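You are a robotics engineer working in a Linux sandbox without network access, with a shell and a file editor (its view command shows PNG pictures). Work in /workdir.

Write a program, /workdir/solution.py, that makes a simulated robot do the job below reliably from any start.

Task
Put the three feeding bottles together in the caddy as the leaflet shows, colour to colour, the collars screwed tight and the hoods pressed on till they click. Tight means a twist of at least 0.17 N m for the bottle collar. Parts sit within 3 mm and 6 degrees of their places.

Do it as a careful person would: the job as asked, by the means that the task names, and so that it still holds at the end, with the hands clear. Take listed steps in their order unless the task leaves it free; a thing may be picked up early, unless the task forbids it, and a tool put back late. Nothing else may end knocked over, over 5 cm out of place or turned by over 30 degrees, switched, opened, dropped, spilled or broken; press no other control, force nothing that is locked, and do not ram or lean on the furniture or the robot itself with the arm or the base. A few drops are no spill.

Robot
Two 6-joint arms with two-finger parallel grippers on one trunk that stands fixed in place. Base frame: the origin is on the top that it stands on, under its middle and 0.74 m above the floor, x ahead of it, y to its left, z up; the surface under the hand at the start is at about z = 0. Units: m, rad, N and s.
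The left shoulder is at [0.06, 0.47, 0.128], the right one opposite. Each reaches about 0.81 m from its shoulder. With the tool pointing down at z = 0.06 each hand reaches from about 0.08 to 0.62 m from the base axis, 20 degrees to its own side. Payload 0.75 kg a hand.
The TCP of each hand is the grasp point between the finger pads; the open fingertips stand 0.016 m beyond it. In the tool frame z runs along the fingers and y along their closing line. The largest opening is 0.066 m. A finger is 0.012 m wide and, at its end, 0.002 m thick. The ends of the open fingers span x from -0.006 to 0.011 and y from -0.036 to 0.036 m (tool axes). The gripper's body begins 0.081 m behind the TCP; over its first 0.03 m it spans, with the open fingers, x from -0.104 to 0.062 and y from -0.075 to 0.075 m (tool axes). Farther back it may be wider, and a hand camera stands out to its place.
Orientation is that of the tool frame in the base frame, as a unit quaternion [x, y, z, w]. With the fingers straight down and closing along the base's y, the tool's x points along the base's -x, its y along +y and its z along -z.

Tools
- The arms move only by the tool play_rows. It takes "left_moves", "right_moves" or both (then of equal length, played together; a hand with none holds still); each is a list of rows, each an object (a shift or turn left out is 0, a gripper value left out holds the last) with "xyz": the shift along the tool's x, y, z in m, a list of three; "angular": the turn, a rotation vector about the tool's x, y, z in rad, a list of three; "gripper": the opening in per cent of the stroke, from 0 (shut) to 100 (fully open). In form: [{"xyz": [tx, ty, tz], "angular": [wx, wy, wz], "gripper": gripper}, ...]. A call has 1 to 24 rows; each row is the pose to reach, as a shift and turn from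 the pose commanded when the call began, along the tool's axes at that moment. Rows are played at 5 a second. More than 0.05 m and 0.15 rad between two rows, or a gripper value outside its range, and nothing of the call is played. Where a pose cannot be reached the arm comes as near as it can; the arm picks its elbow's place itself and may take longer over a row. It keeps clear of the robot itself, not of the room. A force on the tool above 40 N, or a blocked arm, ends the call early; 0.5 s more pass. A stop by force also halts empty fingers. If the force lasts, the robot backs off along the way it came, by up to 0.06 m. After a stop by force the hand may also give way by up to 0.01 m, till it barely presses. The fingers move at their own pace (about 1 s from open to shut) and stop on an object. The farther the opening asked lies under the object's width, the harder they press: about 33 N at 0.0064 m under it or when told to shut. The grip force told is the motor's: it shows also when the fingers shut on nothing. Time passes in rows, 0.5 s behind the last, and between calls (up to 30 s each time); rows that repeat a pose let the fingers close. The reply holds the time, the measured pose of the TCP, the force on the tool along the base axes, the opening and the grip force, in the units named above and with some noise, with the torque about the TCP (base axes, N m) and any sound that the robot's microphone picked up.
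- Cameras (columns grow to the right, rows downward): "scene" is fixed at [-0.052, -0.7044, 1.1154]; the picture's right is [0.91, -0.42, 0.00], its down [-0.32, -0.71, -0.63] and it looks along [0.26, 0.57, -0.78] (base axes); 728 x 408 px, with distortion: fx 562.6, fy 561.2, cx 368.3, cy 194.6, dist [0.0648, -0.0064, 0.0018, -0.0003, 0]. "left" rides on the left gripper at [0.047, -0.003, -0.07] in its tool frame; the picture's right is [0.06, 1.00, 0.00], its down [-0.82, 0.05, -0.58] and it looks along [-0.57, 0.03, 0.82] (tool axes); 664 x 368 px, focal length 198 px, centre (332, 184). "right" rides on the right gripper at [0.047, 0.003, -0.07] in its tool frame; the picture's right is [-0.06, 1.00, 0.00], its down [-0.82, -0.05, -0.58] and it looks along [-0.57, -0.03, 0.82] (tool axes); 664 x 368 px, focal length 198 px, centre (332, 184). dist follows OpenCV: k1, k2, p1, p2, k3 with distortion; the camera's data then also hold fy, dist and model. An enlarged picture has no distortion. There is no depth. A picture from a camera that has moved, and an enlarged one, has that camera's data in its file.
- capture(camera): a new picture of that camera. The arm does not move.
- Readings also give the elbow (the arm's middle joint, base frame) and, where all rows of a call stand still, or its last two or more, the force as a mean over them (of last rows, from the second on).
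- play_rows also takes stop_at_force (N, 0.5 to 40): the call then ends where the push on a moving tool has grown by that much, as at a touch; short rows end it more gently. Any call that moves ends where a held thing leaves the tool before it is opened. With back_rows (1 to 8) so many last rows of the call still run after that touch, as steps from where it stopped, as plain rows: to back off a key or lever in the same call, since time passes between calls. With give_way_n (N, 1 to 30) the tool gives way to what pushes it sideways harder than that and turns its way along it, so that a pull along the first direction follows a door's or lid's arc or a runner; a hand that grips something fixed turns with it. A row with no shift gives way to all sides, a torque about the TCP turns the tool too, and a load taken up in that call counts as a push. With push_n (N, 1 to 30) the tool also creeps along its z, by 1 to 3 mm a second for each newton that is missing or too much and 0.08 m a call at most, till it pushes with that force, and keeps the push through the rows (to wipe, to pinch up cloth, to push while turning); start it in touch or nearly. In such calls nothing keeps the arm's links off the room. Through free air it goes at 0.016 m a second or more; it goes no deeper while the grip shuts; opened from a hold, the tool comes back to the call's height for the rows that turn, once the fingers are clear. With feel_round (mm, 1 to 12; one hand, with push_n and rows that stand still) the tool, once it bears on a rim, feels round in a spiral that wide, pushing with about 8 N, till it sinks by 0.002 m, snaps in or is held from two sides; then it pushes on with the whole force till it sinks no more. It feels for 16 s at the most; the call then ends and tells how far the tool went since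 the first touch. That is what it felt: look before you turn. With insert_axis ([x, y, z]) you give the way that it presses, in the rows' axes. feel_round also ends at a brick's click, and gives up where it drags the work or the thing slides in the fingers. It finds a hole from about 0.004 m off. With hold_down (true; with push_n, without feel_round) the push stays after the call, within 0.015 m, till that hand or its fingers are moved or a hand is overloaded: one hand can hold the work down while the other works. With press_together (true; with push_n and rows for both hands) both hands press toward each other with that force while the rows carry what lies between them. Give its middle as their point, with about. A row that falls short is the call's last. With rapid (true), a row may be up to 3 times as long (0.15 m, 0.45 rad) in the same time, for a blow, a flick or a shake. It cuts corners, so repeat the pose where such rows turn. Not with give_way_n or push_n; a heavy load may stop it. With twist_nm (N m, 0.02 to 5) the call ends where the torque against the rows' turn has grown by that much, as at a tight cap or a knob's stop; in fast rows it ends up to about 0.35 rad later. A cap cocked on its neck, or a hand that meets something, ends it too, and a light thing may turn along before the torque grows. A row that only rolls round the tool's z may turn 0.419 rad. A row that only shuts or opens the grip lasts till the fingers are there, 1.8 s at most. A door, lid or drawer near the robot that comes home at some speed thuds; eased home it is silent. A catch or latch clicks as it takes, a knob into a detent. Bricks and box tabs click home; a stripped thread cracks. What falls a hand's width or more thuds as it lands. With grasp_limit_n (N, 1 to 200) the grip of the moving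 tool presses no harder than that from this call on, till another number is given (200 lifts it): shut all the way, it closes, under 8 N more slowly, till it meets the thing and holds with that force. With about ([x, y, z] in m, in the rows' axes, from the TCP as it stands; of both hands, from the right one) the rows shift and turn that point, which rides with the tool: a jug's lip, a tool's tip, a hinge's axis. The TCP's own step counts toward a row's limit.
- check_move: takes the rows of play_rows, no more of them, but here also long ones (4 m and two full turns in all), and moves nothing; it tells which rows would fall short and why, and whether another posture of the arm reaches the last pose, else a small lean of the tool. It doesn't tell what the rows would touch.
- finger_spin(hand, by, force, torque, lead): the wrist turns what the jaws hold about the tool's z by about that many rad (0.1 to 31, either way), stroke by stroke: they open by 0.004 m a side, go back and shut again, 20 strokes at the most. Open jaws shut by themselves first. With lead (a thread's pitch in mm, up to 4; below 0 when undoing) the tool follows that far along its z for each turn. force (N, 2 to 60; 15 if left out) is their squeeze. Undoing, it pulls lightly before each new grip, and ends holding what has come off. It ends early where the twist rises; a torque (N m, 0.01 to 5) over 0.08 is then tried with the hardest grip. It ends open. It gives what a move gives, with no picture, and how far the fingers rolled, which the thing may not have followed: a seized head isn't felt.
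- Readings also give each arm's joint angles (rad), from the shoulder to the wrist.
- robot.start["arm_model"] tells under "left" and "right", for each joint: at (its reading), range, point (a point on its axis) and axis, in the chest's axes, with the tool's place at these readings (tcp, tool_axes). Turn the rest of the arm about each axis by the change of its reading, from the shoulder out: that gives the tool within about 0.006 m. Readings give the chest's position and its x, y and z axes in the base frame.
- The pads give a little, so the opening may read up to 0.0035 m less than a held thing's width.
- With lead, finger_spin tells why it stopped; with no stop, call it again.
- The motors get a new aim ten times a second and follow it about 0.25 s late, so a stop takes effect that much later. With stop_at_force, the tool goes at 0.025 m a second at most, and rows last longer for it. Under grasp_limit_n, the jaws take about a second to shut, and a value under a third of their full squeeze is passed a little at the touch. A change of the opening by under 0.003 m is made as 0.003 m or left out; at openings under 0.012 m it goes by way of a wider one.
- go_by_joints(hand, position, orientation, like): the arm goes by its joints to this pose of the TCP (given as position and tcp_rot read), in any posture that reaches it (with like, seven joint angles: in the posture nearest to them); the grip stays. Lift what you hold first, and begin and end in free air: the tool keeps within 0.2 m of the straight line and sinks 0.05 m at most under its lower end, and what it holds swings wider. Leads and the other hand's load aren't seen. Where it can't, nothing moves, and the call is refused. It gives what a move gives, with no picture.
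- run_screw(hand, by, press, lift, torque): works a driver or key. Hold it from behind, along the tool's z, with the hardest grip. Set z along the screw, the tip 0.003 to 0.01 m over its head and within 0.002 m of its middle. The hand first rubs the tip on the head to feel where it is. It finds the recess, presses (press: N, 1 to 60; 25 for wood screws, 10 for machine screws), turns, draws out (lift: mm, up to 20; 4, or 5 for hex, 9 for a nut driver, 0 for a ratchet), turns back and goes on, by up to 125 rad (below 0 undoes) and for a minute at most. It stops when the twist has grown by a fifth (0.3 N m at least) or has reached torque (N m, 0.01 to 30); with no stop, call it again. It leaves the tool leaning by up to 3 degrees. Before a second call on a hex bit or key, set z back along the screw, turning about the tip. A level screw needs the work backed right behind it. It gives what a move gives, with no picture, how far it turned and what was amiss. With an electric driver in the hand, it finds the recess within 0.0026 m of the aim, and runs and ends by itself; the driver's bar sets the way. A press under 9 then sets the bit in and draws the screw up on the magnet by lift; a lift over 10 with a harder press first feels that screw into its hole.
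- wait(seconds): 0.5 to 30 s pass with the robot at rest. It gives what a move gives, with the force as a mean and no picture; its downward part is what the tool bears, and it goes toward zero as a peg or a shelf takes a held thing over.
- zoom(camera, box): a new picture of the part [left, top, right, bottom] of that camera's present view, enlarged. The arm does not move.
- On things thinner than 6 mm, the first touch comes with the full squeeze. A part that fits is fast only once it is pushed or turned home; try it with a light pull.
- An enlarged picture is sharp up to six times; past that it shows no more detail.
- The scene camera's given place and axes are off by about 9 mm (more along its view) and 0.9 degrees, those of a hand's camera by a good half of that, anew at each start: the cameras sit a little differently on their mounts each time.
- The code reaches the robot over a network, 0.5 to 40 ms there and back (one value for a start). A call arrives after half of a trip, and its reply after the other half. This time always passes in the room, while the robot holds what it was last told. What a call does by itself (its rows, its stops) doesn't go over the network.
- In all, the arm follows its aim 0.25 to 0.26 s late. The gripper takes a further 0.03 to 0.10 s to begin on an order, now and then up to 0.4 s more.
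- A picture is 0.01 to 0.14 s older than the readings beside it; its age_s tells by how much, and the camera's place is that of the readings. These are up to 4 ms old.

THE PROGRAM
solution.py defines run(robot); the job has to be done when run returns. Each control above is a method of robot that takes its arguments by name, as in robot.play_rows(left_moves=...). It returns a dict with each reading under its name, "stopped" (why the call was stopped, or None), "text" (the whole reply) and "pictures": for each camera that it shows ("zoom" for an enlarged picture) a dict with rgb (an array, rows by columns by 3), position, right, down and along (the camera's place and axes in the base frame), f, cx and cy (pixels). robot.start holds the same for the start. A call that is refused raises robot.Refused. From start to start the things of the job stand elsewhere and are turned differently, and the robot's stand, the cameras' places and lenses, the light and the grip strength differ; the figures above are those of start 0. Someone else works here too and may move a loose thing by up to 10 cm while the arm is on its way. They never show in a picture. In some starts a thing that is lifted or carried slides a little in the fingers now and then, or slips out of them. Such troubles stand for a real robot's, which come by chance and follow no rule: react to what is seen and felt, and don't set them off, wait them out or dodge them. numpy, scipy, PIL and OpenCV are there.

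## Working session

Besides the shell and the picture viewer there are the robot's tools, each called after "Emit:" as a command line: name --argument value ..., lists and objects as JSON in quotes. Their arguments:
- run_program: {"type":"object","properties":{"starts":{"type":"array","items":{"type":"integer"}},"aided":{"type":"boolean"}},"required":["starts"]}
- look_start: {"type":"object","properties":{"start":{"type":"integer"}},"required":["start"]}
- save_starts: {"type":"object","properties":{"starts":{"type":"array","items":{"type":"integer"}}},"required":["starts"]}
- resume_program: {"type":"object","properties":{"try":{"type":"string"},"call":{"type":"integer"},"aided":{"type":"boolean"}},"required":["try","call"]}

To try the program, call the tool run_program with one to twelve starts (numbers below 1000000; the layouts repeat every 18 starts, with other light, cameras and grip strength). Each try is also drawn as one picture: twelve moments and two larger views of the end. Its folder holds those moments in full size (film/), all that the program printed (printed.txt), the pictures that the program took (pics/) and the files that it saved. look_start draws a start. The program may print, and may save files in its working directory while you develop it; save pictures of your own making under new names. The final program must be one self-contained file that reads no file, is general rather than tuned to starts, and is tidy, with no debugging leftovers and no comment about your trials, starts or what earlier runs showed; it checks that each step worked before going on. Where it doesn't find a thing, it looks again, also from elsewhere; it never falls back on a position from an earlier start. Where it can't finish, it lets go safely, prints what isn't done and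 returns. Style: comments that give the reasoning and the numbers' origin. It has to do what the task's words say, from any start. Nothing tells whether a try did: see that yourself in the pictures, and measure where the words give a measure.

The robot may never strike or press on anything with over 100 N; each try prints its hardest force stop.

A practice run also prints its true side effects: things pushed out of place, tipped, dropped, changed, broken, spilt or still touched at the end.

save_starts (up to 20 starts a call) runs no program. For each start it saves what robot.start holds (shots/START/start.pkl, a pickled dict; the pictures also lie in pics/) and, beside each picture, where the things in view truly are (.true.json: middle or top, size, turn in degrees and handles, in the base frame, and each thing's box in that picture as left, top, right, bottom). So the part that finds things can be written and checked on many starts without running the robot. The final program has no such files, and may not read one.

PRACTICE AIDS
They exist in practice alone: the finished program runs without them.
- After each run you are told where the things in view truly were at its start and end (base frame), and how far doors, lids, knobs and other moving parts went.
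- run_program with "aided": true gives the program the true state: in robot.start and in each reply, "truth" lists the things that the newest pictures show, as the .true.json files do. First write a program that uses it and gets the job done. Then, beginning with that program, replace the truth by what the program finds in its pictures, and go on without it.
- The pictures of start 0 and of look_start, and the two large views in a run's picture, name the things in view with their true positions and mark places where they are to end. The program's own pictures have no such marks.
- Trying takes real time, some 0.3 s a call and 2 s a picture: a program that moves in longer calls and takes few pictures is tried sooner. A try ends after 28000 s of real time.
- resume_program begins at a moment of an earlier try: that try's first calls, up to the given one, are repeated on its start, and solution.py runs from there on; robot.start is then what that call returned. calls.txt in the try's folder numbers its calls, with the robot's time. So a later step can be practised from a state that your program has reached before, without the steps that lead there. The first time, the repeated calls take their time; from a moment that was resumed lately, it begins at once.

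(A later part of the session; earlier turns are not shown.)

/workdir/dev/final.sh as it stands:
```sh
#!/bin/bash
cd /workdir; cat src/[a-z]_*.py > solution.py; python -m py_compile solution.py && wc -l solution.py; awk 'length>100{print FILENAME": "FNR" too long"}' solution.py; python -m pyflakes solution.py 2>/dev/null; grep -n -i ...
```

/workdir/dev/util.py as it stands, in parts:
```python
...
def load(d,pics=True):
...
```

View /workdir/view/leaf.png

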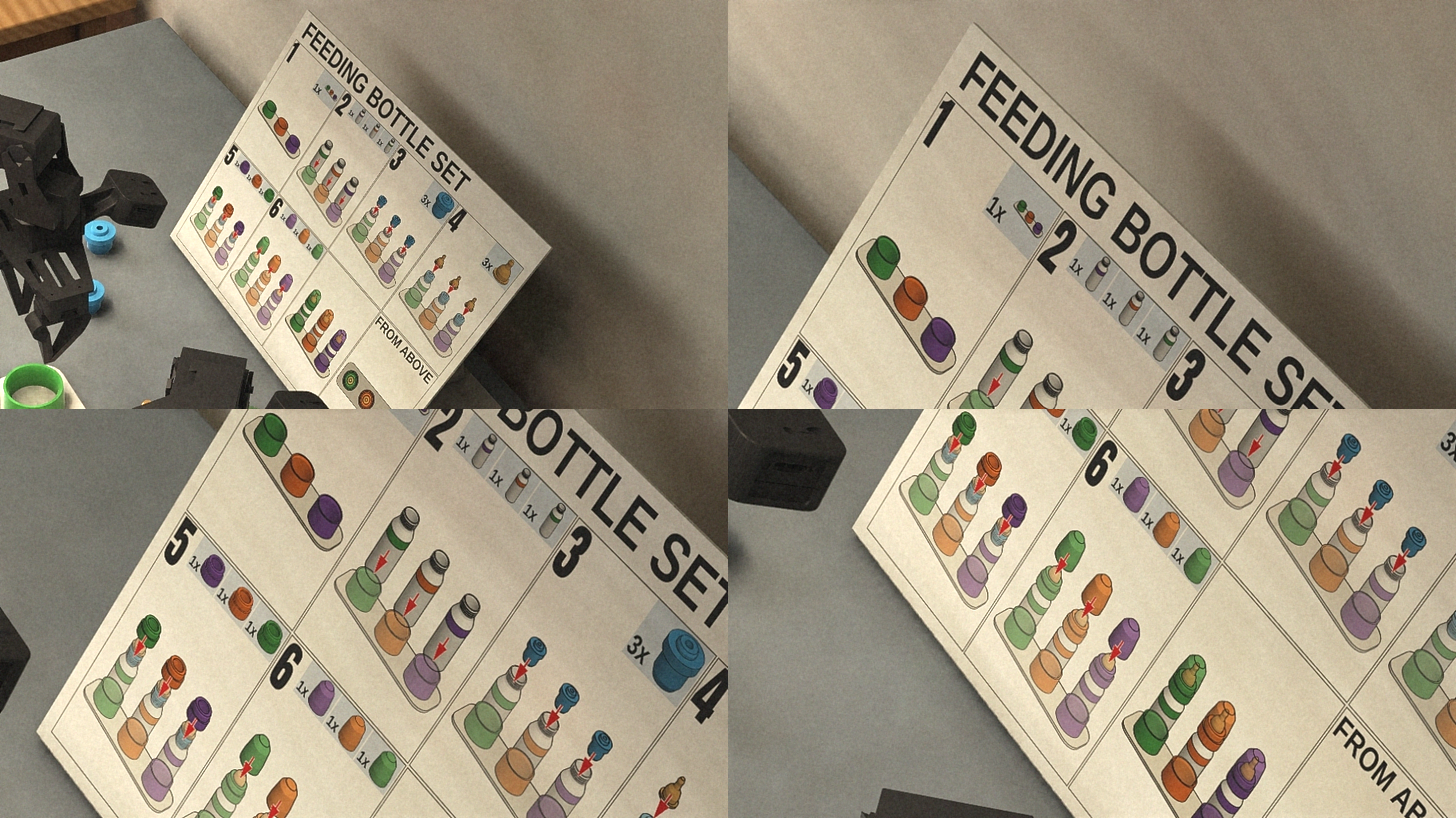

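```bash
cd /workdir && dev/final.sh && cp solution.py final_v2.py
```

```text
1722 solution.py
309124a73cb9e0b09c772a8caa2d06bc  solution.py
```

Emit:
run_program --starts '[76,77,78,79,80,81,82,83,84,85,86,87]' --aided false

```text
start 76: the program ran to its end; ended at 804 s after 487 calls; force stops 0; side effects: none; picture: runs/026_start76/film.png
truly, at the start (base frame, m): bottle caddy middle [0.301, 0.153, 0.017], turned -92.0 degrees; vented feeding bottle middle [0.428, 0.073, 0.056], turned 63.0 degrees; bottle vent middle [0.328, 0.377, 0.016], turned 156.0 degrees; bottle teat middle [0.413, -0.009, 0.019], turned 139.0 degrees; vented feeding bottle middle [0.139, 0.337, 0.056], turned -2.0 degrees; bottle vent middle [0.494, 0.451, 0.016], turned 7.0 degrees; bottle teat middle [0.186, -0.032, 0.019], turned 173.0 degrees; vented feeding bottle middle [0.299, 0.542, 0.056], turned -41.0 degrees; bottle vent middle [0.435, 0.298, 0.016], turned 143.0 degrees; bottle teat middle [0.184, 0.129, 0.019], turned 55.0 degrees; bottle collar middle [0.338, -0.12, 0.013], turned -158.0 degrees; bottle hood middle [0.099, 0.05, 0.025], turned -35.0 degrees; bottle collar middle [0.558, -0.112, 0.013], turned -169.0 degrees; bottle hood middle [0.484, -0.285, 0.025], turned 106.0 degrees; bottle collar middle [0.389, -0.241, 0.013], turned 91.0 degrees; bottle hood middle [0.207, -0.267, 0.025], turned 154.0 degrees
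truly, at the end (base frame, m): bottle caddy middle [0.3, 0.154, 0.017], turned -92.0 degrees; vented feeding bottle middle [0.303, 0.248, 0.061], turned 36.0 degrees; bottle vent middle [0.299, 0.154, 0.113], turned 82.0 degrees; bottle teat middle [0.299, 0.154, 0.143], turned 113.0 degrees; vented feeding bottle middle [0.299, 0.154, 0.061], turned -36.0 degrees; bottle vent middle [0.302, 0.249, 0.113], turned -67.0 degrees; bottle teat middle [0.297, 0.058, 0.143], turned 161.0 degrees; vented feeding bottle middle [0.297, 0.058, 0.061], turned -147.0 degrees; bottle vent middle [0.297, 0.058, 0.113], turned 78.0 degrees; bottle teat middle [0.302, 0.248, 0.143], turned 56.0 degrees; bottle collar middle [0.303, 0.248, 0.118], turned 10.0 degrees; bottle hood middle [0.303, 0.248, 0.145], turned 18.0 degrees; bottle collar middle [0.299, 0.154, 0.118], turned 63.0 degrees; bottle hood middle [0.299, 0.154, 0.145], turned -175.0 degrees; bottle collar middle [0.297, 0.058, 0.118], turned -96.0 degrees; bottle hood middle [0.297, 0.058, 0.145], turned 166.0 degrees

start 77: the program ran to its end; ended at 755 s after 464 calls; force stops 0; side effects: none; picture: runs/026_start77/film.png
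truly, at the start (base frame, m): bottle caddy middle [0.215, -0.027, 0.017], turned 172.0 degrees; vented feeding bottle middle [0.511, 0.327, 0.056], turned 169.0 degrees; bottle vent middle [0.493, 0.194, 0.016], turned -171.0 degrees; bottle teat middle [0.388, 0.226, 0.019], turned -27.0 degrees; vented feeding bottle middle [0.335, 0.49, 0.056], turned -151.0 degrees; bottle teat middle [0.259, 0.142, 0.019], turned -73.0 degrees; vented feeding bottle middle [0.157, 0.093, 0.056], turned -134.0 degrees; bottle vent middle [0.427, 0.397, 0.016], turned -30.0 degrees; bottle teat middle [0.543, 0.014, 0.019], turned 132.0 degrees; bottle collar middle [0.214, -0.203, 0.013], turned -148.0 degrees; bottle hood middle [0.306, -0.186, 0.025], turned 10.0 degrees; bottle collar middle [0.429, -0.325, 0.013], turned -94.0 degrees; bottle hood middle [0.674, -0.264, 0.025], turned -176.0 degrees; bottle collar middle [0.431, -0.1, 0.013], turned -129.0 degrees; bottle hood middle [0.46, 0.043, 0.025], turned -42.0 degrees; bottle leaflet middle [0.7, 0.088, 0.133], turned -88.0 degrees
truly, at the end (base frame, m): bottle caddy middle [0.216, -0.025, 0.017], turned 172.0 degrees; vented feeding bottle middle [0.311, -0.038, 0.061], turned 86.0 degrees; bottle vent middle [0.311, -0.038, 0.113], turned 124.0 degrees; bottle teat middle [0.124, -0.01, 0.143], turned -158.0 degrees; vented feeding bottle middle [0.216, -0.024, 0.061], turned 85.0 degrees; bottle vent middle [0.217, -0.025, 0.113], turned 70.0 degrees; bottle teat middle [0.217, -0.025, 0.143], turned -119.0 degrees; vented feeding bottle middle [0.123, -0.01, 0.061], turned -100.0 degrees; bottle vent middle [0.123, -0.01, 0.113], turned 173.0 degrees; bottle collar middle [0.311, -0.038, 0.118], turned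 -5.0 degrees; bottle hood middle [0.311, -0.038, 0.145], turned 21.0 degrees; bottle collar middle [0.216, -0.024, 0.118], turned 96.0 degrees; bottle hood middle [0.216, -0.024, 0.145], turned -123.0 degrees; bottle collar middle [0.123, -0.01, 0.118], turned 68.0 degrees; bottle hood middle [0.123, -0.01, 0.145], turned -124.0 degrees
trying again: the teat is not where it stood

start 78: the program ran to its end; ended at 785 s after 480 calls; force stops 0; side effects: none; picture: runs/026_start78/film.png
truly, at the start (base frame, m): bottle caddy middle [0.329, -0.007, 0.017], turned 90.0 degrees; vented feeding bottle middle [0.213, 0.12, 0.056], turned 110.0 degrees; bottle vent middle [0.303, 0.185, 0.016], turned -88.0 degrees; bottle teat middle [0.472, 0.207, 0.019], turned 171.0 degrees; vented feeding bottle middle [0.124, 0.085, 0.056], turned 37.0 degrees; bottle vent middle [0.296, 0.372, 0.016], turned 59.0 degrees; bottle teat middle [0.436, -0.024, 0.019], turned -39.0 degrees; vented feeding bottle middle [0.439, 0.1, 0.056], turned -35.0 degrees; bottle vent middle [0.418, 0.49, 0.016], turned -83.0 degrees; bottle teat middle [0.519, -0.092, 0.019], turned -67.0 degrees; bottle collar middle [0.198, -0.301, 0.013], turned 121.0 degrees; bottle hood middle [0.462, -0.248, 0.025], turned -4.0 degrees; bottle collar middle [0.175, -0.122, 0.013], turned 66.0 degrees; bottle hood middle [0.469, -0.479, 0.025], turned -137.0 degrees; bottle collar middle [0.466, -0.366, 0.013], turned 120.0 degrees; bottle hood middle [0.583, -0.206, 0.025], turned -166.0 degrees
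truly, at the end (base frame, m): bottle caddy middle [0.328, -0.005, 0.017], turned 90.0 degrees; vented feeding bottle middle [0.327, -0.1, 0.061], turned 58.0 degrees; bottle vent middle [0.327, -0.101, 0.113], turned -131.0 degrees; bottle teat middle [0.329, 0.089, 0.143], turned 111.0 degrees; vented feeding bottle middle [0.328, -0.006, 0.061], turned 20.0 degrees; bottle vent middle [0.328, -0.006, 0.113], turned -17.0 degrees; bottle teat middle [0.328, -0.006, 0.143], turned -122.0 degrees; vented feeding bottle middle [0.328, 0.089, 0.061], turned -83.0 degrees; bottle vent middle [0.329, 0.089, 0.113], turned -177.0 degrees; bottle teat middle [0.327, -0.101, 0.143], turned -80.0 degrees; bottle collar middle [0.327, -0.1, 0.118], turned -85.0 degrees; bottle hood middle [0.327, -0.1, 0.145], turned 21.0 degrees; bottle collar middle [0.328, -0.006, 0.118], turned -161.0 degrees; bottle hood middle [0.328, -0.006, 0.145], turned -81.0 degrees; bottle collar middle [0.328, 0.089, 0.118], turned -59.0 degrees; bottle hood middle [0.328, 0.089, 0.145], turned -140.0 degrees

start 79: the program ran to its end; ended at 874 s after 523 calls; force stops 0; side effects: none; picture: runs/026_start79/film.png
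truly, at the start (base frame, m): bottle caddy middle [0.32, 0.105, 0.017], turned -94.0 degrees; vented feeding bottle middle [0.158, 0.039, 0.056], turned 134.0 degrees; bottle vent middle [0.421, 0.493, 0.016], turned -105.0 degrees; bottle teat middle [0.426, -0.106, 0.019], turned 113.0 degrees; vented feeding bottle middle [0.231, 0.347, 0.056], turned -71.0 degrees; bottle vent middle [0.349, 0.318, 0.016], turned -17.0 degrees; bottle teat middle [0.518, 0.174, 0.019], turned -31.0 degrees; vented feeding bottle middle [0.329, 0.548, 0.056], turned -18.0 degrees; bottle vent middle [0.466, 0.27, 0.016], turned 108.0 degrees; bottle teat middle [0.451, 0.134, 0.019], turned 124.0 degrees; bottle collar middle [0.313, -0.141, 0.013], turned -73.0 degrees; bottle hood middle [0.427, 0.054, 0.025], turned 15.0 degrees; bottle collar middle [0.226, -0.282, 0.013], turned 89.0 degrees; bottle hood middle [0.54, -0.193, 0.025], turned 11.0 degrees; bottle collar middle [0.555, -0.289, 0.013], turned -112.0 degrees; bottle hood middle [0.427, -0.264, 0.025], turned -82.0 degrees
truly, at the end (base frame, m): bottle caddy middle [0.32, 0.106, 0.017], turned -94.0 degrees; vented feeding bottle middle [0.327, 0.2, 0.061], turned 126.0 degrees; bottle vent middle [0.327, 0.2, 0.113], turned 166.0 degrees; bottle teat middle [0.313, 0.01, 0.143], turned 92.0 degrees; vented feeding bottle middle [0.32, 0.106, 0.061], turned -143.0 degrees; bottle vent middle [0.32, 0.106, 0.113], turned -106.0 degrees; bottle teat middle [0.326, 0.201, 0.143], turned -84.0 degrees; vented feeding bottle middle [0.314, 0.01, 0.061], turned -138.0 degrees; bottle vent middle [0.313, 0.01, 0.113], turned 34.0 degrees; bottle teat middle [0.321, 0.106, 0.143], turned 43.0 degrees; bottle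 collar middle [0.327, 0.2, 0.118], turned 43.0 degrees; bottle hood middle [0.327, 0.2, 0.145], turned 64.0 degrees; bottle collar middle [0.32, 0.106, 0.118], turned -119.0 degrees; bottle hood middle [0.32, 0.106, 0.145], turned 85.0 degrees; bottle collar middle [0.314, 0.01, 0.118], turned 72.0 degrees; bottle hood middle [0.314, 0.01, 0.145], turned -45.0 degrees
trying again: the vent has slid in the fingers
trying again: the green collar has slid in the fingers

start 80: the program ran to its end; ended at 878 s after 540 calls; force stops 0; side effects: none; picture: runs/026_start80/film.png
truly, at the start (base frame, m): bottle caddy middle [0.312, 0.107, 0.017], turned -92.0 degrees; vented feeding bottle middle [0.457, 0.295, 0.056], turned 67.0 degrees; bottle vent middle [0.448, 0.185, 0.016], turned 4.0 degrees; bottle teat middle [0.368, 0.355, 0.019], turned 61.0 degrees; vented feeding bottle middle [0.249, 0.345, 0.056], turned -159.0 degrees; bottle vent middle [0.214, 0.441, 0.016], turned -114.0 degrees; bottle teat middle [0.449, -0.004, 0.019], turned -133.0 degrees; vented feeding bottle middle [0.186, 0.058, 0.056], turned 175.0 degrees; bottle vent middle [0.322, 0.478, 0.016], turned 47.0 degrees; bottle teat middle [0.2, -0.157, 0.019], turned 58.0 degrees; bottle collar middle [0.541, -0.156, 0.013], turned 10.0 degrees; bottle hood middle [0.411, -0.088, 0.025], turned -93.0 degrees; bottle collar middle [0.47, -0.261, 0.013], turned -108.0 degrees; bottle hood middle [0.162, -0.068, 0.025], turned -147.0 degrees; bottle collar middle [0.475, 0.105, 0.013], turned 7.0 degrees; bottle hood middle [0.353, -0.209, 0.025], turned -96.0 degrees
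truly, at the end (base frame, m): bottle caddy middle [0.31, 0.107, 0.017], turned -91.0 degrees; vented feeding bottle middle [0.312, 0.202, 0.061], turned 17.0 degrees; bottle vent middle [0.309, 0.012, 0.113], turned -62.0 degrees; bottle teat middle [0.311, 0.202, 0.143], turned 5.0 degrees; vented feeding bottle middle [0.311, 0.108, 0.061], turned 126.0 degrees; bottle vent middle [0.31, 0.108, 0.113], turned 150.0 degrees; bottle teat middle [0.31, 0.108, 0.143], turned 171.0 degrees; vented feeding bottle middle [0.309, 0.012, 0.061], turned 161.0 degrees; bottle vent middle [0.312, 0.202, 0.113], turned -28.0 degrees; bottle teat middle [0.309, 0.012, 0.143], turned 23.0 degrees; bottle collar middle [0.312, 0.202, 0.118], turned -112.0 degrees; bottle hood middle [0.312, 0.202, 0.145], turned -15.0 degrees; bottle collar middle [0.311, 0.108, 0.118], turned 57.0 degrees; bottle hood middle [0.311, 0.108, 0.145], turned -123.0 degrees; bottle collar middle [0.309, 0.012, 0.118], turned 138.0 degrees; bottle hood middle [0.309, 0.012, 0.145], turned -75.0 degrees
trying again: the purple bottle has slid in the fingers

start 81: the program ran to its end; ended at 815 s after 492 calls; force stops 0; side effects: none; picture: runs/026_start81/film.png
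truly, at the start (base frame, m): bottle caddy middle [0.336, 0.164, 0.017], turned -103.0 degrees; vented feeding bottle middle [0.366, 0.398, 0.056], turned -85.0 degrees; bottle vent middle [0.435, 0.541, 0.016], turned 127.0 degrees; bottle teat middle [0.514, 0.182, 0.019], turned 74.0 degrees; vented feeding bottle middle [0.285, 0.45, 0.056], turned -96.0 degrees; bottle vent middle [0.437, 0.355, 0.016], turned 75.0 degrees; bottle teat middle [0.393, -0.063, 0.019], turned -101.0 degrees; vented feeding bottle middle [0.189, 0.211, 0.056], turned 86.0 degrees; bottle vent middle [0.352, 0.595, 0.016], turned 44.0 degrees; bottle teat middle [0.444, -0.175, 0.019], turned -160.0 degrees; bottle collar middle [0.323, -0.151, 0.013], turned -166.0 degrees; bottle hood middle [0.57, -0.149, 0.025], turned -6.0 degrees; bottle collar middle [0.473, 0.051, 0.013], turned -175.0 degrees; bottle hood middle [0.252, -0.289, 0.025], turned 0.0 degrees; bottle collar middle [0.28, -0.049, 0.013], turned -150.0 degrees; bottle hood middle [0.181, 0.012, 0.025], turned -135.0 degrees
truly, at the end (base frame, m): bottle caddy middle [0.335, 0.165, 0.017], turned -103.0 degrees; vented feeding bottle middle [0.357, 0.257, 0.061], turned -135.0 degrees; bottle vent middle [0.334, 0.165, 0.113], turned 35.0 degrees; bottle teat middle [0.357, 0.257, 0.143], turned 48.0 degrees; vented feeding bottle middle [0.334, 0.165, 0.061], turned -174.0 degrees; bottle vent middle [0.312, 0.073, 0.113], turned -1.0 degrees; bottle teat middle [0.334, 0.164, 0.143], turned -124.0 degrees; vented feeding bottle middle [0.312, 0.072, 0.061], turned 92.0 degrees; bottle vent middle [0.357, 0.257, 0.113], turned -41.0 degrees; bottle teat middle [0.313, 0.073, 0.143], turned -165.0 degrees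; bottle collar middle [0.357, 0.257, 0.118], turned 19.0 degrees; bottle hood middle [0.357, 0.257, 0.145], turned 87.0 degrees; bottle collar middle [0.334, 0.165, 0.118], turned -22.0 degrees; bottle hood middle [0.334, 0.165, 0.145], turned 56.0 degrees; bottle collar middle [0.312, 0.072, 0.118], turned -2.0 degrees; bottle hood middle [0.312, 0.072, 0.145], turned -118.0 degrees

start 82: the program ran to its end; ended at 760 s after 473 calls; force stops 0; side effects: none; picture: runs/026_start82/film.png
truly, at the start (base frame, m): bottle caddy middle [0.333, -0.007, 0.017], turned -82.0 degrees; vented feeding bottle middle [0.198, 0.422, 0.056], turned 164.0 degrees; bottle vent middle [0.382, 0.216, 0.016], turned -3.0 degrees; bottle teat middle [0.257, 0.284, 0.019], turned -22.0 degrees; vented feeding bottle middle [0.145, 0.079, 0.056], turned 120.0 degrees; bottle vent middle [0.472, 0.317, 0.016], turned 112.0 degrees; bottle teat middle [0.209, 0.164, 0.019], turned -26.0 degrees; vented feeding bottle middle [0.183, -0.05, 0.056], turned -61.0 degrees; bottle vent middle [0.464, 0.106, 0.016], turned -9.0 degrees; bottle teat middle [0.507, 0.222, 0.019], turned 86.0 degrees; bottle collar middle [0.449, -0.302, 0.013], turned -58.0 degrees; bottle hood middle [0.438, -0.21, 0.025], turned 52.0 degrees; bottle collar middle [0.183, -0.261, 0.013], turned 19.0 degrees; bottle hood middle [0.48, -0.402, 0.025], turned -136.0 degrees; bottle collar middle [0.465, -0.025, 0.013], turned -5.0 degrees; bottle hood middle [0.355, -0.227, 0.025], turned 174.0 degrees
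truly, at the end (base frame, m): bottle caddy middle [0.331, -0.006, 0.017], turned -82.0 degrees; vented feeding bottle middle [0.318, 0.088, 0.061], turned 88.0 degrees; bottle vent middle [0.33, -0.006, 0.113], turned -59.0 degrees; bottle teat middle [0.318, 0.088, 0.143], turned -78.0 degrees; vented feeding bottle middle [0.331, -0.006, 0.061], turned 103.0 degrees; bottle vent middle [0.318, 0.088, 0.113], turned 36.0 degrees; bottle teat middle [0.345, -0.101, 0.143], turned -85.0 degrees; vented feeding bottle middle [0.345, -0.1, 0.061], turned -116.0 degrees; bottle vent middle [0.345, -0.101, 0.113], turned -55.0 degrees; bottle teat middle [0.33, -0.006, 0.143], turned 20.0 degrees; bottle collar middle [0.318, 0.088, 0.118], turned 91.0 degrees; bottle hood middle [0.318, 0.088, 0.145], turned 60.0 degrees; bottle collar middle [0.331, -0.006, 0.118], turned 167.0 degrees; bottle hood middle [0.331, -0.006, 0.145], turned -86.0 degrees; bottle collar middle [0.345, -0.1, 0.118], turned 133.0 degrees; bottle hood middle [0.345, -0.1, 0.145], turned -173.0 degrees

start 83: the program ran to its end; ended at 789 s after 493 calls; force stops 0; side effects: none; picture: runs/026_start83/film.png
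truly, at the start (base frame, m): bottle caddy middle [0.348, -0.007, 0.017], turned -88.0 degrees; vented feeding bottle middle [0.178, 0.211, 0.056], turned -7.0 degrees; bottle vent middle [0.505, 0.193, 0.016], turned 28.0 degrees; bottle teat middle [0.412, 0.208, 0.019], turned 153.0 degrees; vented feeding bottle middle [0.237, 0.41, 0.056], turned -100.0 degrees; bottle vent middle [0.288, 0.326, 0.016], turned 87.0 degrees; bottle teat middle [0.543, -0.109, 0.019], turned -57.0 degrees; vented feeding bottle middle [0.223, 0.064, 0.056], turned -130.0 degrees; bottle vent middle [0.512, 0.355, 0.016], turned -76.0 degrees; bottle teat middle [0.494, 0.091, 0.019], turned 102.0 degrees; bottle collar middle [0.408, -0.217, 0.013], turned 88.0 degrees; bottle hood middle [0.159, -0.186, 0.025], turned -115.0 degrees; bottle collar middle [0.475, -0.118, 0.013], turned -89.0 degrees; bottle hood middle [0.484, -0.459, 0.025], turned 161.0 degrees; bottle collar middle [0.247, -0.317, 0.013], turned 165.0 degrees; bottle hood middle [0.539, -0.256, 0.025], turned -112.0 degrees
truly, at the end (base frame, m): bottle caddy middle [0.347, -0.005, 0.017], turned -88.0 degrees; vented feeding bottle middle [0.343, 0.09, 0.061], turned -35.0 degrees; bottle vent middle [0.351, -0.101, 0.113], turned -38.0 degrees; bottle teat middle [0.343, 0.089, 0.143], turned 95.0 degrees; vented feeding bottle middle [0.347, -0.006, 0.061], turned 139.0 degrees; bottle vent middle [0.346, -0.006, 0.113], turned -21.0 degrees; vented feeding bottle middle [0.351, -0.101, 0.061], turned 178.0 degrees; bottle vent middle [0.343, 0.089, 0.113], turned -151.0 degrees; bottle teat middle [0.346, -0.006, 0.143], turned -3.0 degrees; bottle collar middle [0.343, 0.09, 0.118], turned -116.0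 degrees; bottle hood middle [0.343, 0.09, 0.145], turned -87.0 degrees; bottle collar middle [0.347, -0.006, 0.118], turned -6.0 degrees; bottle hood middle [0.347, -0.006, 0.145], turned -142.0 degrees; bottle collar middle [0.351, -0.101, 0.118], turned -27.0 degrees; bottle hood middle [0.351, -0.101, 0.145], turned -85.0 degrees
trying again: the fingers did not get the orange collar

start 84: the program ran to its end; ended at 1058 s after 646 calls; force stops 0; side effects: none; picture: runs/026_start84/film.png
truly, at the start (base frame, m): bottle caddy middle [0.352, 0.119, 0.017], turned -90.0 degrees; vented feeding bottle middle [0.232, 0.1, 0.056], turned 160.0 degrees; bottle vent middle [0.386, 0.327, 0.016], turned -6.0 degrees; bottle teat middle [0.539, 0.267, 0.019], turned 146.0 degrees; vented feeding bottle middle [0.486, 0.542, 0.056], turned 123.0 degrees; bottle vent middle [0.444, 0.448, 0.016], turned -6.0 degrees; bottle teat middle [0.557, -0.221, 0.019], turned -131.0 degrees; vented feeding bottle middle [0.458, 0.227, 0.056], turned -174.0 degrees; bottle vent middle [0.38, 0.391, 0.016], turned -150.0 degrees; bottle teat middle [0.515, 0.009, 0.019], turned 126.0 degrees; bottle collar middle [0.279, -0.26, 0.013], turned -141.0 degrees; bottle hood middle [0.525, -0.063, 0.025], turned -99.0 degrees; bottle collar middle [0.469, 0.089, 0.013], turned 151.0 degrees; bottle hood middle [0.64, -0.331, 0.025], turned 138.0 degrees; bottle collar middle [0.483, -0.156, 0.013], turned -78.0 degrees; bottle hood middle [0.232, -0.077, 0.025], turned 140.0 degrees
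truly, at the end (base frame, m): bottle caddy middle [0.349, 0.122, 0.017], turned -89.0 degrees; vented feeding bottle middle [0.347, 0.217, 0.061], turned 135.0 degrees; bottle vent middle [0.35, 0.026, 0.113], turned -86.0 degrees; bottle teat middle [0.347, 0.217, 0.143], turned 88.0 degrees; vented feeding bottle middle [0.348, 0.122, 0.061], turned 29.0 degrees; bottle vent middle [0.347, 0.217, 0.113], turned -102.0 degrees; bottle teat middle [0.351, 0.026, 0.143], turned -144.0 degrees; vented feeding bottle middle [0.351, 0.027, 0.061], turned 117.0 degrees; bottle vent middle [0.348, 0.122, 0.113], turned 154.0 degrees; bottle teat middle [0.348, 0.123, 0.143], turned 87.0 degrees; bottle collar middle [0.347, 0.217, 0.118], turned 64.0 degrees; bottle hood middle [0.347, 0.217, 0.145], turned -10.0 degrees; bottle collar middle [0.348, 0.122, 0.118], turned -70.0 degrees; bottle hood middle [0.348, 0.122, 0.145], turned -125.0 degrees; bottle collar middle [0.351, 0.027, 0.118], turned 80.0 degrees; bottle hood middle [0.351, 0.027, 0.145], turned 136.0 degrees
trying again: the green bottle does not go in
trying again: the fingers did not get the vent
trying again: the green collar has slid in the fingers
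trying again: the green collar has slid in the fingers

start 85: the program ran to its end; ended at 787 s after 481 calls; force stops 0; side effects: none; picture: runs/026_start85/film.png
truly, at the start (base frame, m): bottle caddy middle [0.229, 0.026, 0.017], turned 1.0 degrees; vented feeding bottle middle [0.34, 0.246, 0.056], turned 175.0 degrees; bottle vent middle [0.248, 0.247, 0.016], turned 69.0 degrees; bottle teat middle [0.456, 0.25, 0.019], turned 19.0 degrees; vented feeding bottle middle [0.483, 0.071, 0.056], turned -173.0 degrees; bottle vent middle [0.289, 0.484, 0.016], turned -21.0 degrees; bottle teat middle [0.254, -0.132, 0.019], turned -50.0 degrees; vented feeding bottle middle [0.131, 0.196, 0.056], turned 155.0 degrees; bottle vent middle [0.446, 0.351, 0.016], turned 5.0 degrees; bottle teat middle [0.448, -0.134, 0.019], turned -3.0 degrees; bottle collar middle [0.393, -0.315, 0.013], turned 52.0 degrees; bottle hood middle [0.436, -0.01, 0.025], turned 88.0 degrees; bottle collar middle [0.389, -0.224, 0.013], turned 101.0 degrees; bottle hood middle [0.287, -0.383, 0.025], turned 91.0 degrees; bottle collar middle [0.267, -0.22, 0.013], turned 83.0 degrees; bottle hood middle [0.457, -0.423, 0.025], turned -137.0 degrees
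truly, at the end (base frame, m): bottle caddy middle [0.23, 0.027, 0.017], turned 1.0 degrees; vented feeding bottle middle [0.135, 0.026, 0.061], turned 96.0 degrees; bottle vent middle [0.135, 0.026, 0.113], turned 2.0 degrees; bottle teat middle [0.324, 0.027, 0.143], turned -49.0 degrees; vented feeding bottle middle [0.229, 0.028, 0.061], turned 42.0 degrees; bottle vent middle [0.324, 0.028, 0.113], turned -121.0 degrees; bottle teat middle [0.229, 0.027, 0.143], turned -146.0 degrees; vented feeding bottle middle [0.325, 0.028, 0.061], turned 135.0 degrees; bottle vent middle [0.229, 0.027, 0.113], turned -152.0 degrees; bottle teat middle [0.135, 0.026, 0.143], turned 11.0 degrees; bottle collar middle [0.135, 0.026, 0.118], turned -97.0 degrees; bottle hood middle [0.135, 0.026, 0.145], turned 107.0 degrees; bottle collar middle [0.229, 0.028, 0.118], turned -151.0 degrees; bottle hood middle [0.229, 0.028, 0.145], turned 141.0 degrees; bottle collar middle [0.325, 0.028, 0.118], turned -109.0 degrees; bottle hood middle [0.325, 0.028, 0.145], turned -70.0 degrees

start 86: the program ran to its end; ended at 767 s after 464 calls; force stops 0; side effects: none; picture: runs/026_start86/film.png
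truly, at the start (base frame, m): bottle caddy middle [0.226, -0.017, 0.017], turned -107.0 degrees; vented feeding bottle middle [0.431, 0.529, 0.056], turned -80.0 degrees; bottle vent middle [0.514, 0.172, 0.016], turned 40.0 degrees; bottle teat middle [0.427, 0.321, 0.019], turned 109.0 degrees; vented feeding bottle middle [0.38, 0.219, 0.056], turned 58.0 degrees; bottle vent middle [0.488, 0.414, 0.016], turned 96.0 degrees; bottle teat middle [0.511, -0.047, 0.019], turned 24.0 degrees; vented feeding bottle middle [0.364, 0.007, 0.056], turned 5.0 degrees; bottle vent middle [0.288, 0.193, 0.016], turned 102.0 degrees; bottle teat middle [0.31, -0.226, 0.019], turned 31.0 degrees; bottle collar middle [0.524, -0.186, 0.013], turned -101.0 degrees; bottle hood middle [0.205, -0.246, 0.025], turned 23.0 degrees; bottle collar middle [0.362, 0.131, 0.013], turned 81.0 degrees; bottle hood middle [0.368, -0.42, 0.025], turned 29.0 degrees; bottle collar middle [0.418, -0.182, 0.013], turned -52.0 degrees; bottle hood middle [0.484, -0.359, 0.025], turned 2.0 degrees
truly, at the end (base frame, m): bottle caddy middle [0.227, -0.018, 0.017], turned -107.0 degrees; vented feeding bottle middle [0.254, 0.073, 0.061], turned 173.0 degrees; bottle vent middle [0.198, -0.109, 0.113], turned -37.0 degrees; bottle teat middle [0.253, 0.073, 0.143], turned 35.0 degrees; vented feeding bottle middle [0.227, -0.018, 0.061], turned -9.0 degrees; bottle teat middle [0.226, -0.019, 0.143], turned 18.0 degrees; vented feeding bottle middle [0.199, -0.109, 0.061], turned -17.0 degrees; bottle vent middle [0.226, -0.019, 0.113], turned 43.0 degrees; bottle teat middle [0.198, -0.109, 0.143], turned 22.0 degrees; bottle collar middle [0.254, 0.073, 0.118], turned 85.0 degrees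; bottle hood middle [0.254, 0.073, 0.145], turned 36.0 degrees; bottle collar middle [0.227, -0.018, 0.118], turned -156.0 degrees; bottle hood middle [0.227, -0.018, 0.145], turned 89.0 degrees; bottle collar middle [0.199, -0.109, 0.118], turned 125.0 degrees; bottle hood middle [0.199, -0.109, 0.145], turned 58.0 degrees

start 87: the program ran to its end; ended at 844 s after 517 calls; force stops 0; side effects: none; picture: runs/026_start87/film.png
truly, at the start (base frame, m): bottle caddy middle [0.353, 0.063, 0.017], turned -96.0 degrees; vented feeding bottle middle [0.473, 0.301, 0.056], turned 107.0 degrees; bottle vent middle [0.194, 0.213, 0.016], turned 155.0 degrees; bottle teat middle [0.218, -0.037, 0.019], turned -128.0 degrees; vented feeding bottle middle [0.256, 0.299, 0.056], turned 54.0 degrees; bottle vent middle [0.482, 0.38, 0.016], turned -118.0 degrees; bottle teat middle [0.362, 0.258, 0.019], turned -67.0 degrees; vented feeding bottle middle [0.229, 0.48, 0.056], turned 112.0 degrees; bottle vent middle [0.345, 0.535, 0.016], turned 33.0 degrees; bottle teat middle [0.459, 0.202, 0.019], turned -150.0 degrees; bottle collar middle [0.417, -0.211, 0.013], turned -119.0 degrees; bottle hood middle [0.567, -0.203, 0.025], turned 146.0 degrees; bottle collar middle [0.228, 0.075, 0.013], turned 122.0 degrees; bottle hood middle [0.354, -0.423, 0.025], turned 81.0 degrees; bottle collar middle [0.47, -0.007, 0.013], turned 121.0 degrees; bottle hood middle [0.151, -0.273, 0.025], turned -112.0 degrees
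truly, at the end (base frame, m): bottle caddy middle [0.352, 0.064, 0.017], turned -96.0 degrees; vented feeding bottle middle [0.363, 0.159, 0.061], turned 49.0 degrees; bottle vent middle [0.342, -0.032, 0.113], turned 102.0 degrees; bottle teat middle [0.342, -0.032, 0.143], turned 164.0 degrees; vented feeding bottle middle [0.352, 0.064, 0.061], turned 46.0 degrees; bottle vent middle [0.353, 0.065, 0.113], turned 165.0 degrees; bottle teat middle [0.364, 0.159, 0.143], turned -117.0 degrees; vented feeding bottle middle [0.342, -0.032, 0.061], turned -10.0 degrees; bottle vent middle [0.364, 0.159, 0.113], turned -63.0 degrees; bottle teat middle [0.353, 0.065, 0.143], turned -134.0 degrees; bottle collar middle [0.363, 0.159, 0.118], turned 114.0 degrees; bottle hood middle [0.363, 0.159, 0.145], turned -115.0 degrees; bottle collar middle [0.352, 0.064, 0.118], turned -89.0 degrees; bottle hood middle [0.352, 0.064, 0.145], turned 112.0 degrees; bottle collar middle [0.342, -0.032, 0.118], turned -108.0 degrees; bottle hood middle [0.342, -0.032, 0.145], turned -121.0 degrees
```

```bash
cd /workdir && ls runs/026_start84/film | tr '\n' ' '; python - <<'E'
import cv2,glob,numpy as np
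ims=[]
for d in sorted(glob.glob('runs/026_start*')):
    f=sorted(glob.glob(d+'/film/*.png')); f=[x for x in f if 'end' not in x and 'large' not in x] or f
    im=cv2.imread(f[-1]); h,w=im.shape[:2]
    im=cv2.resize(im[int(.36*h):int(.80*h),int(.30*w):int(.62*w)],(400,310),interpolation=cv2.INTER_CUBIC)
    im=np.clip(im*(125/np.median(im)),0,255).astype(np.uint8)
    cv2.putText(im,d[-2:],(5,25),0,.8,(0,255,255),2); ims.append(im)
cv2.imwrite('view/ends026.png',np.vstack([np.hstack(ims[i:i+4]) for i in(0,4,8)]))
E
```

```text
00_0s.png 01_42s.png 02_86s.png 03_127s.png 04_182s.png 05_259s.png 06_363s.png 07_502s.png 08_689s.png 09_808s.png 10_946s.png 11_1058s.png 
```

View /workdir/view/ends026.png

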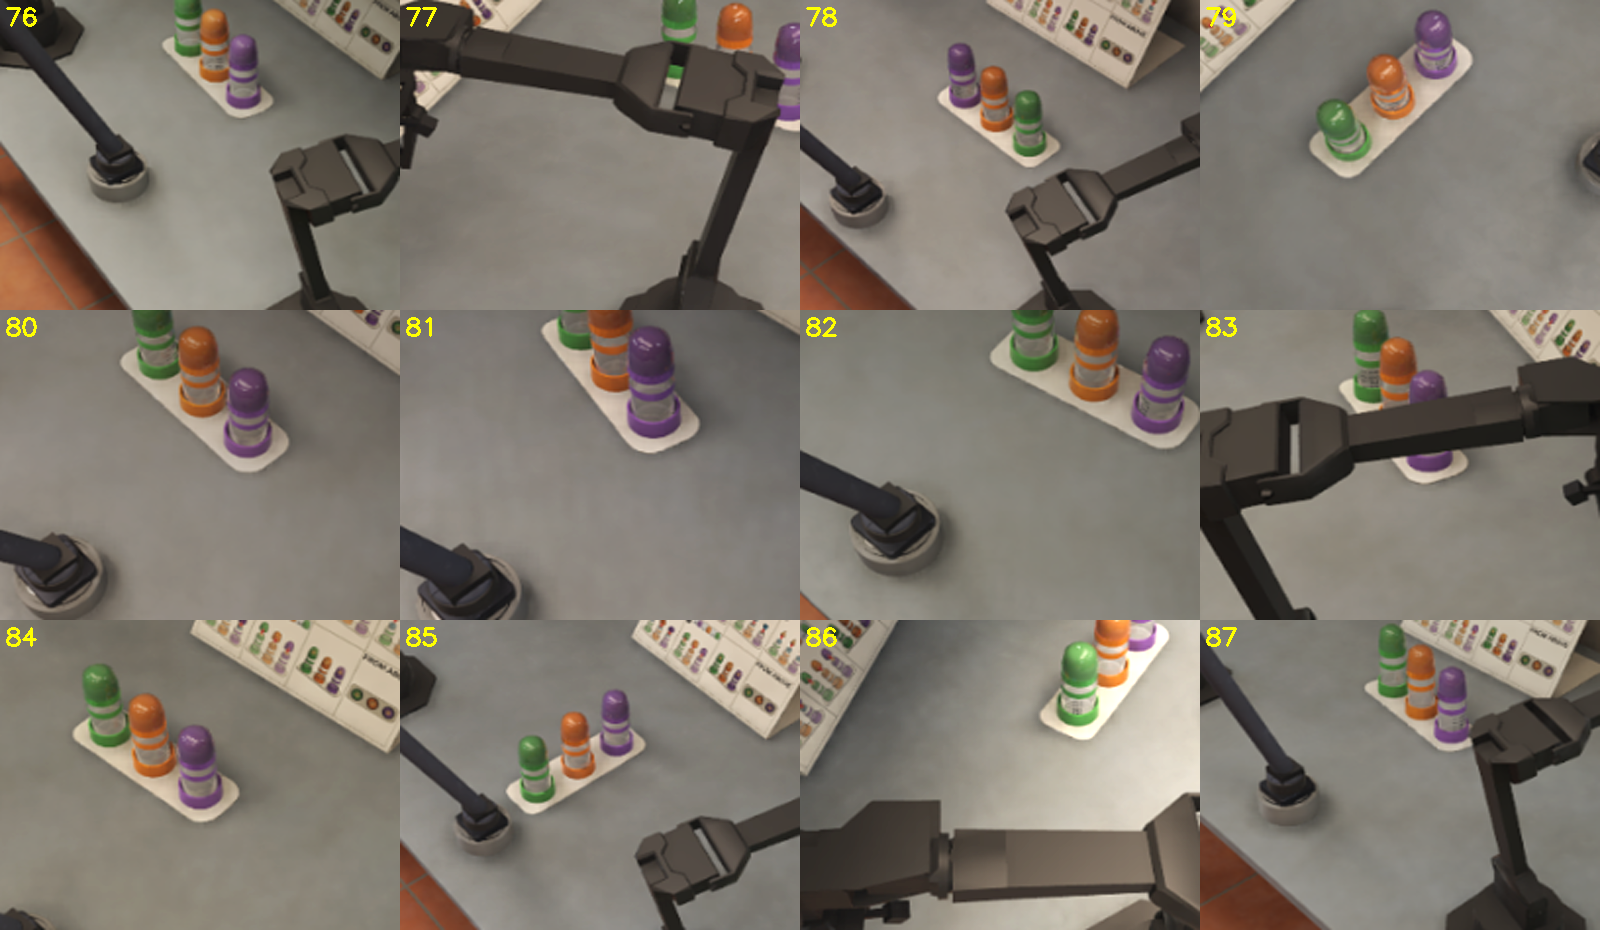

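```bash
cd /workdir/runs/026_start84 && python - <<'E'
import cv2,glob,json,numpy as np
f=sorted(glob.glob('pics/*_left.png')+glob.glob('pics/*_right.png'))
rows=[]
for x in f[14:75]:
    j=json.load(open(x[:-3]+'json')); p=j['position'] if 'position' in j else j
    rows.append('%s %.2f %.2f %.3f'%(x[5:-4],*p))
print('; '.join(rows))
E
```

```text
040_right 0.37 -0.28 0.342; 043_right 0.31 -0.54 0.341; 047_left 0.21 0.16 0.279; 049_left 0.21 0.16 0.201; 053_left 0.21 0.16 0.130; 057_left 0.30 0.26 0.279; 059_left 0.30 0.26 0.171; 061_left 0.31 0.26 0.172; 066_left 0.30 0.26 0.171; 068_left 0.31 0.26 0.172; 073_left 0.30 0.26 0.171; 075_left 0.31 0.26 0.173; 080_left 0.30 0.26 0.171; 082_left 0.30 0.26 0.172; 086_left 0.30 0.26 0.171; 088_left 0.30 0.26 0.171; 092_left 0.30 0.26 0.171; 094_left 0.30 0.26 0.171; 100_left 0.15 0.26 0.280; 110_left 0.15 0.26 0.278; 113_left 0.43 0.53 0.280; 116_left 0.43 0.53 0.201; 119_left 0.43 0.53 0.131; 123_left 0.31 0.17 0.281; 125_left 0.31 0.17 0.173; 127_left 0.31 0.17 0.173; 129_left 0.31 0.17 0.174; 135_left 0.31 0.17 0.278; 137_left 0.15 0.26 0.281; 140_left 0.15 0.26 0.201; 143_left 0.15 0.26 0.131; 146_left 0.31 0.27 0.279; 149_left 0.31 0.27 0.174; 151_left 0.31 0.27 0.173; 156_left 0.31 0.27 0.281; 159_left 0.42 0.26 0.289; 161_left 0.41 0.26 0.210; 164_left 0.42 0.26 0.141; 168_left 0.33 0.08 0.290; 170_left 0.33 0.08 0.183; 172_left 0.33 0.07 0.182; 178_left 0.33 0.07 0.289; 180_left 0.38 0.45 0.281; 182_left 0.38 0.45 0.160; 189_left 0.38 0.45 0.281; 191_left 0.33 0.42 0.280; 193_left 0.33 0.42 0.160; 197_left 0.33 0.42 0.090; 200_left 0.31 0.17 0.280; 202_left 0.31 0.17 0.215; 204_left 0.31 0.17 0.217; 210_left 0.31 0.17 0.282; 212_left 0.33 0.35 0.281; 214_left 0.33 0.35 0.160; 218_left 0.33 0.36 0.089; 221_left 0.32 0.08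 0.280; 223_left 0.32 0.08 0.214; 225_left 0.32 0.08 0.215; 231_left 0.32 0.08 0.280; 234_left 0.25 0.23 0.348; 236_left 0.31 0.29 0.348
```

```bash
cd /workdir/runs/026_start84 && python - <<'E'
import cv2,glob,numpy as np
ims=[]
for n in ('053','057','061','068','075','094','149','151'):
    im=cv2.resize(cv2.imread(f'pics/{n}_left.png')[0:230,217:447],None,fx=1.8,fy=1.8,interpolation=cv2.INTER_CUBIC); cv2.putText(im,n,(5,25),0,.8,(0,255,255),2); ims.append(im)
cv2.imwrite('/workdir/view/s84.png',np.vstack([np.hstack(ims[i:i+4]) for i in(0,4)]))
E
sed -n 40,75p calls.txt | tr '\n' ';' | cut -c1-1500
```

```text
40 79.6 s play_rows;41 81.1 s play_rows;42 81.1 s capture;43 83.2 s play_rows;44 85.7 s play_rows;45 85.7 s capture;46 88.8 s play_rows;47 88.8 s capture;48 90.3 s play_rows;49 90.3 s capture;50 92.4 s play_rows;51 94.1 s play_rows;52 95.6 s play_rows;53 95.6 s capture;54 97.3 s play_rows;55 97.3 s capture;56 99.5 s play_rows;57 101.2 s play_rows;58 102.8 s play_rows;59 102.8 s capture;60 104.4 s play_rows;61 104.4 s capture;62 106.6 s play_rows;63 108.4 s play_rows;64 109.9 s play_rows;65 109.9 s capture;66 111.5 s play_rows;67 111.5 s capture;68 113.4 s play_rows;69 114.8 s play_rows;70 114.8 s capture;71 116.4 s play_rows;72 116.4 s capture;73 118.6 s play_rows;74 119.9 s play_rows;75 119.9 s capture;
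```

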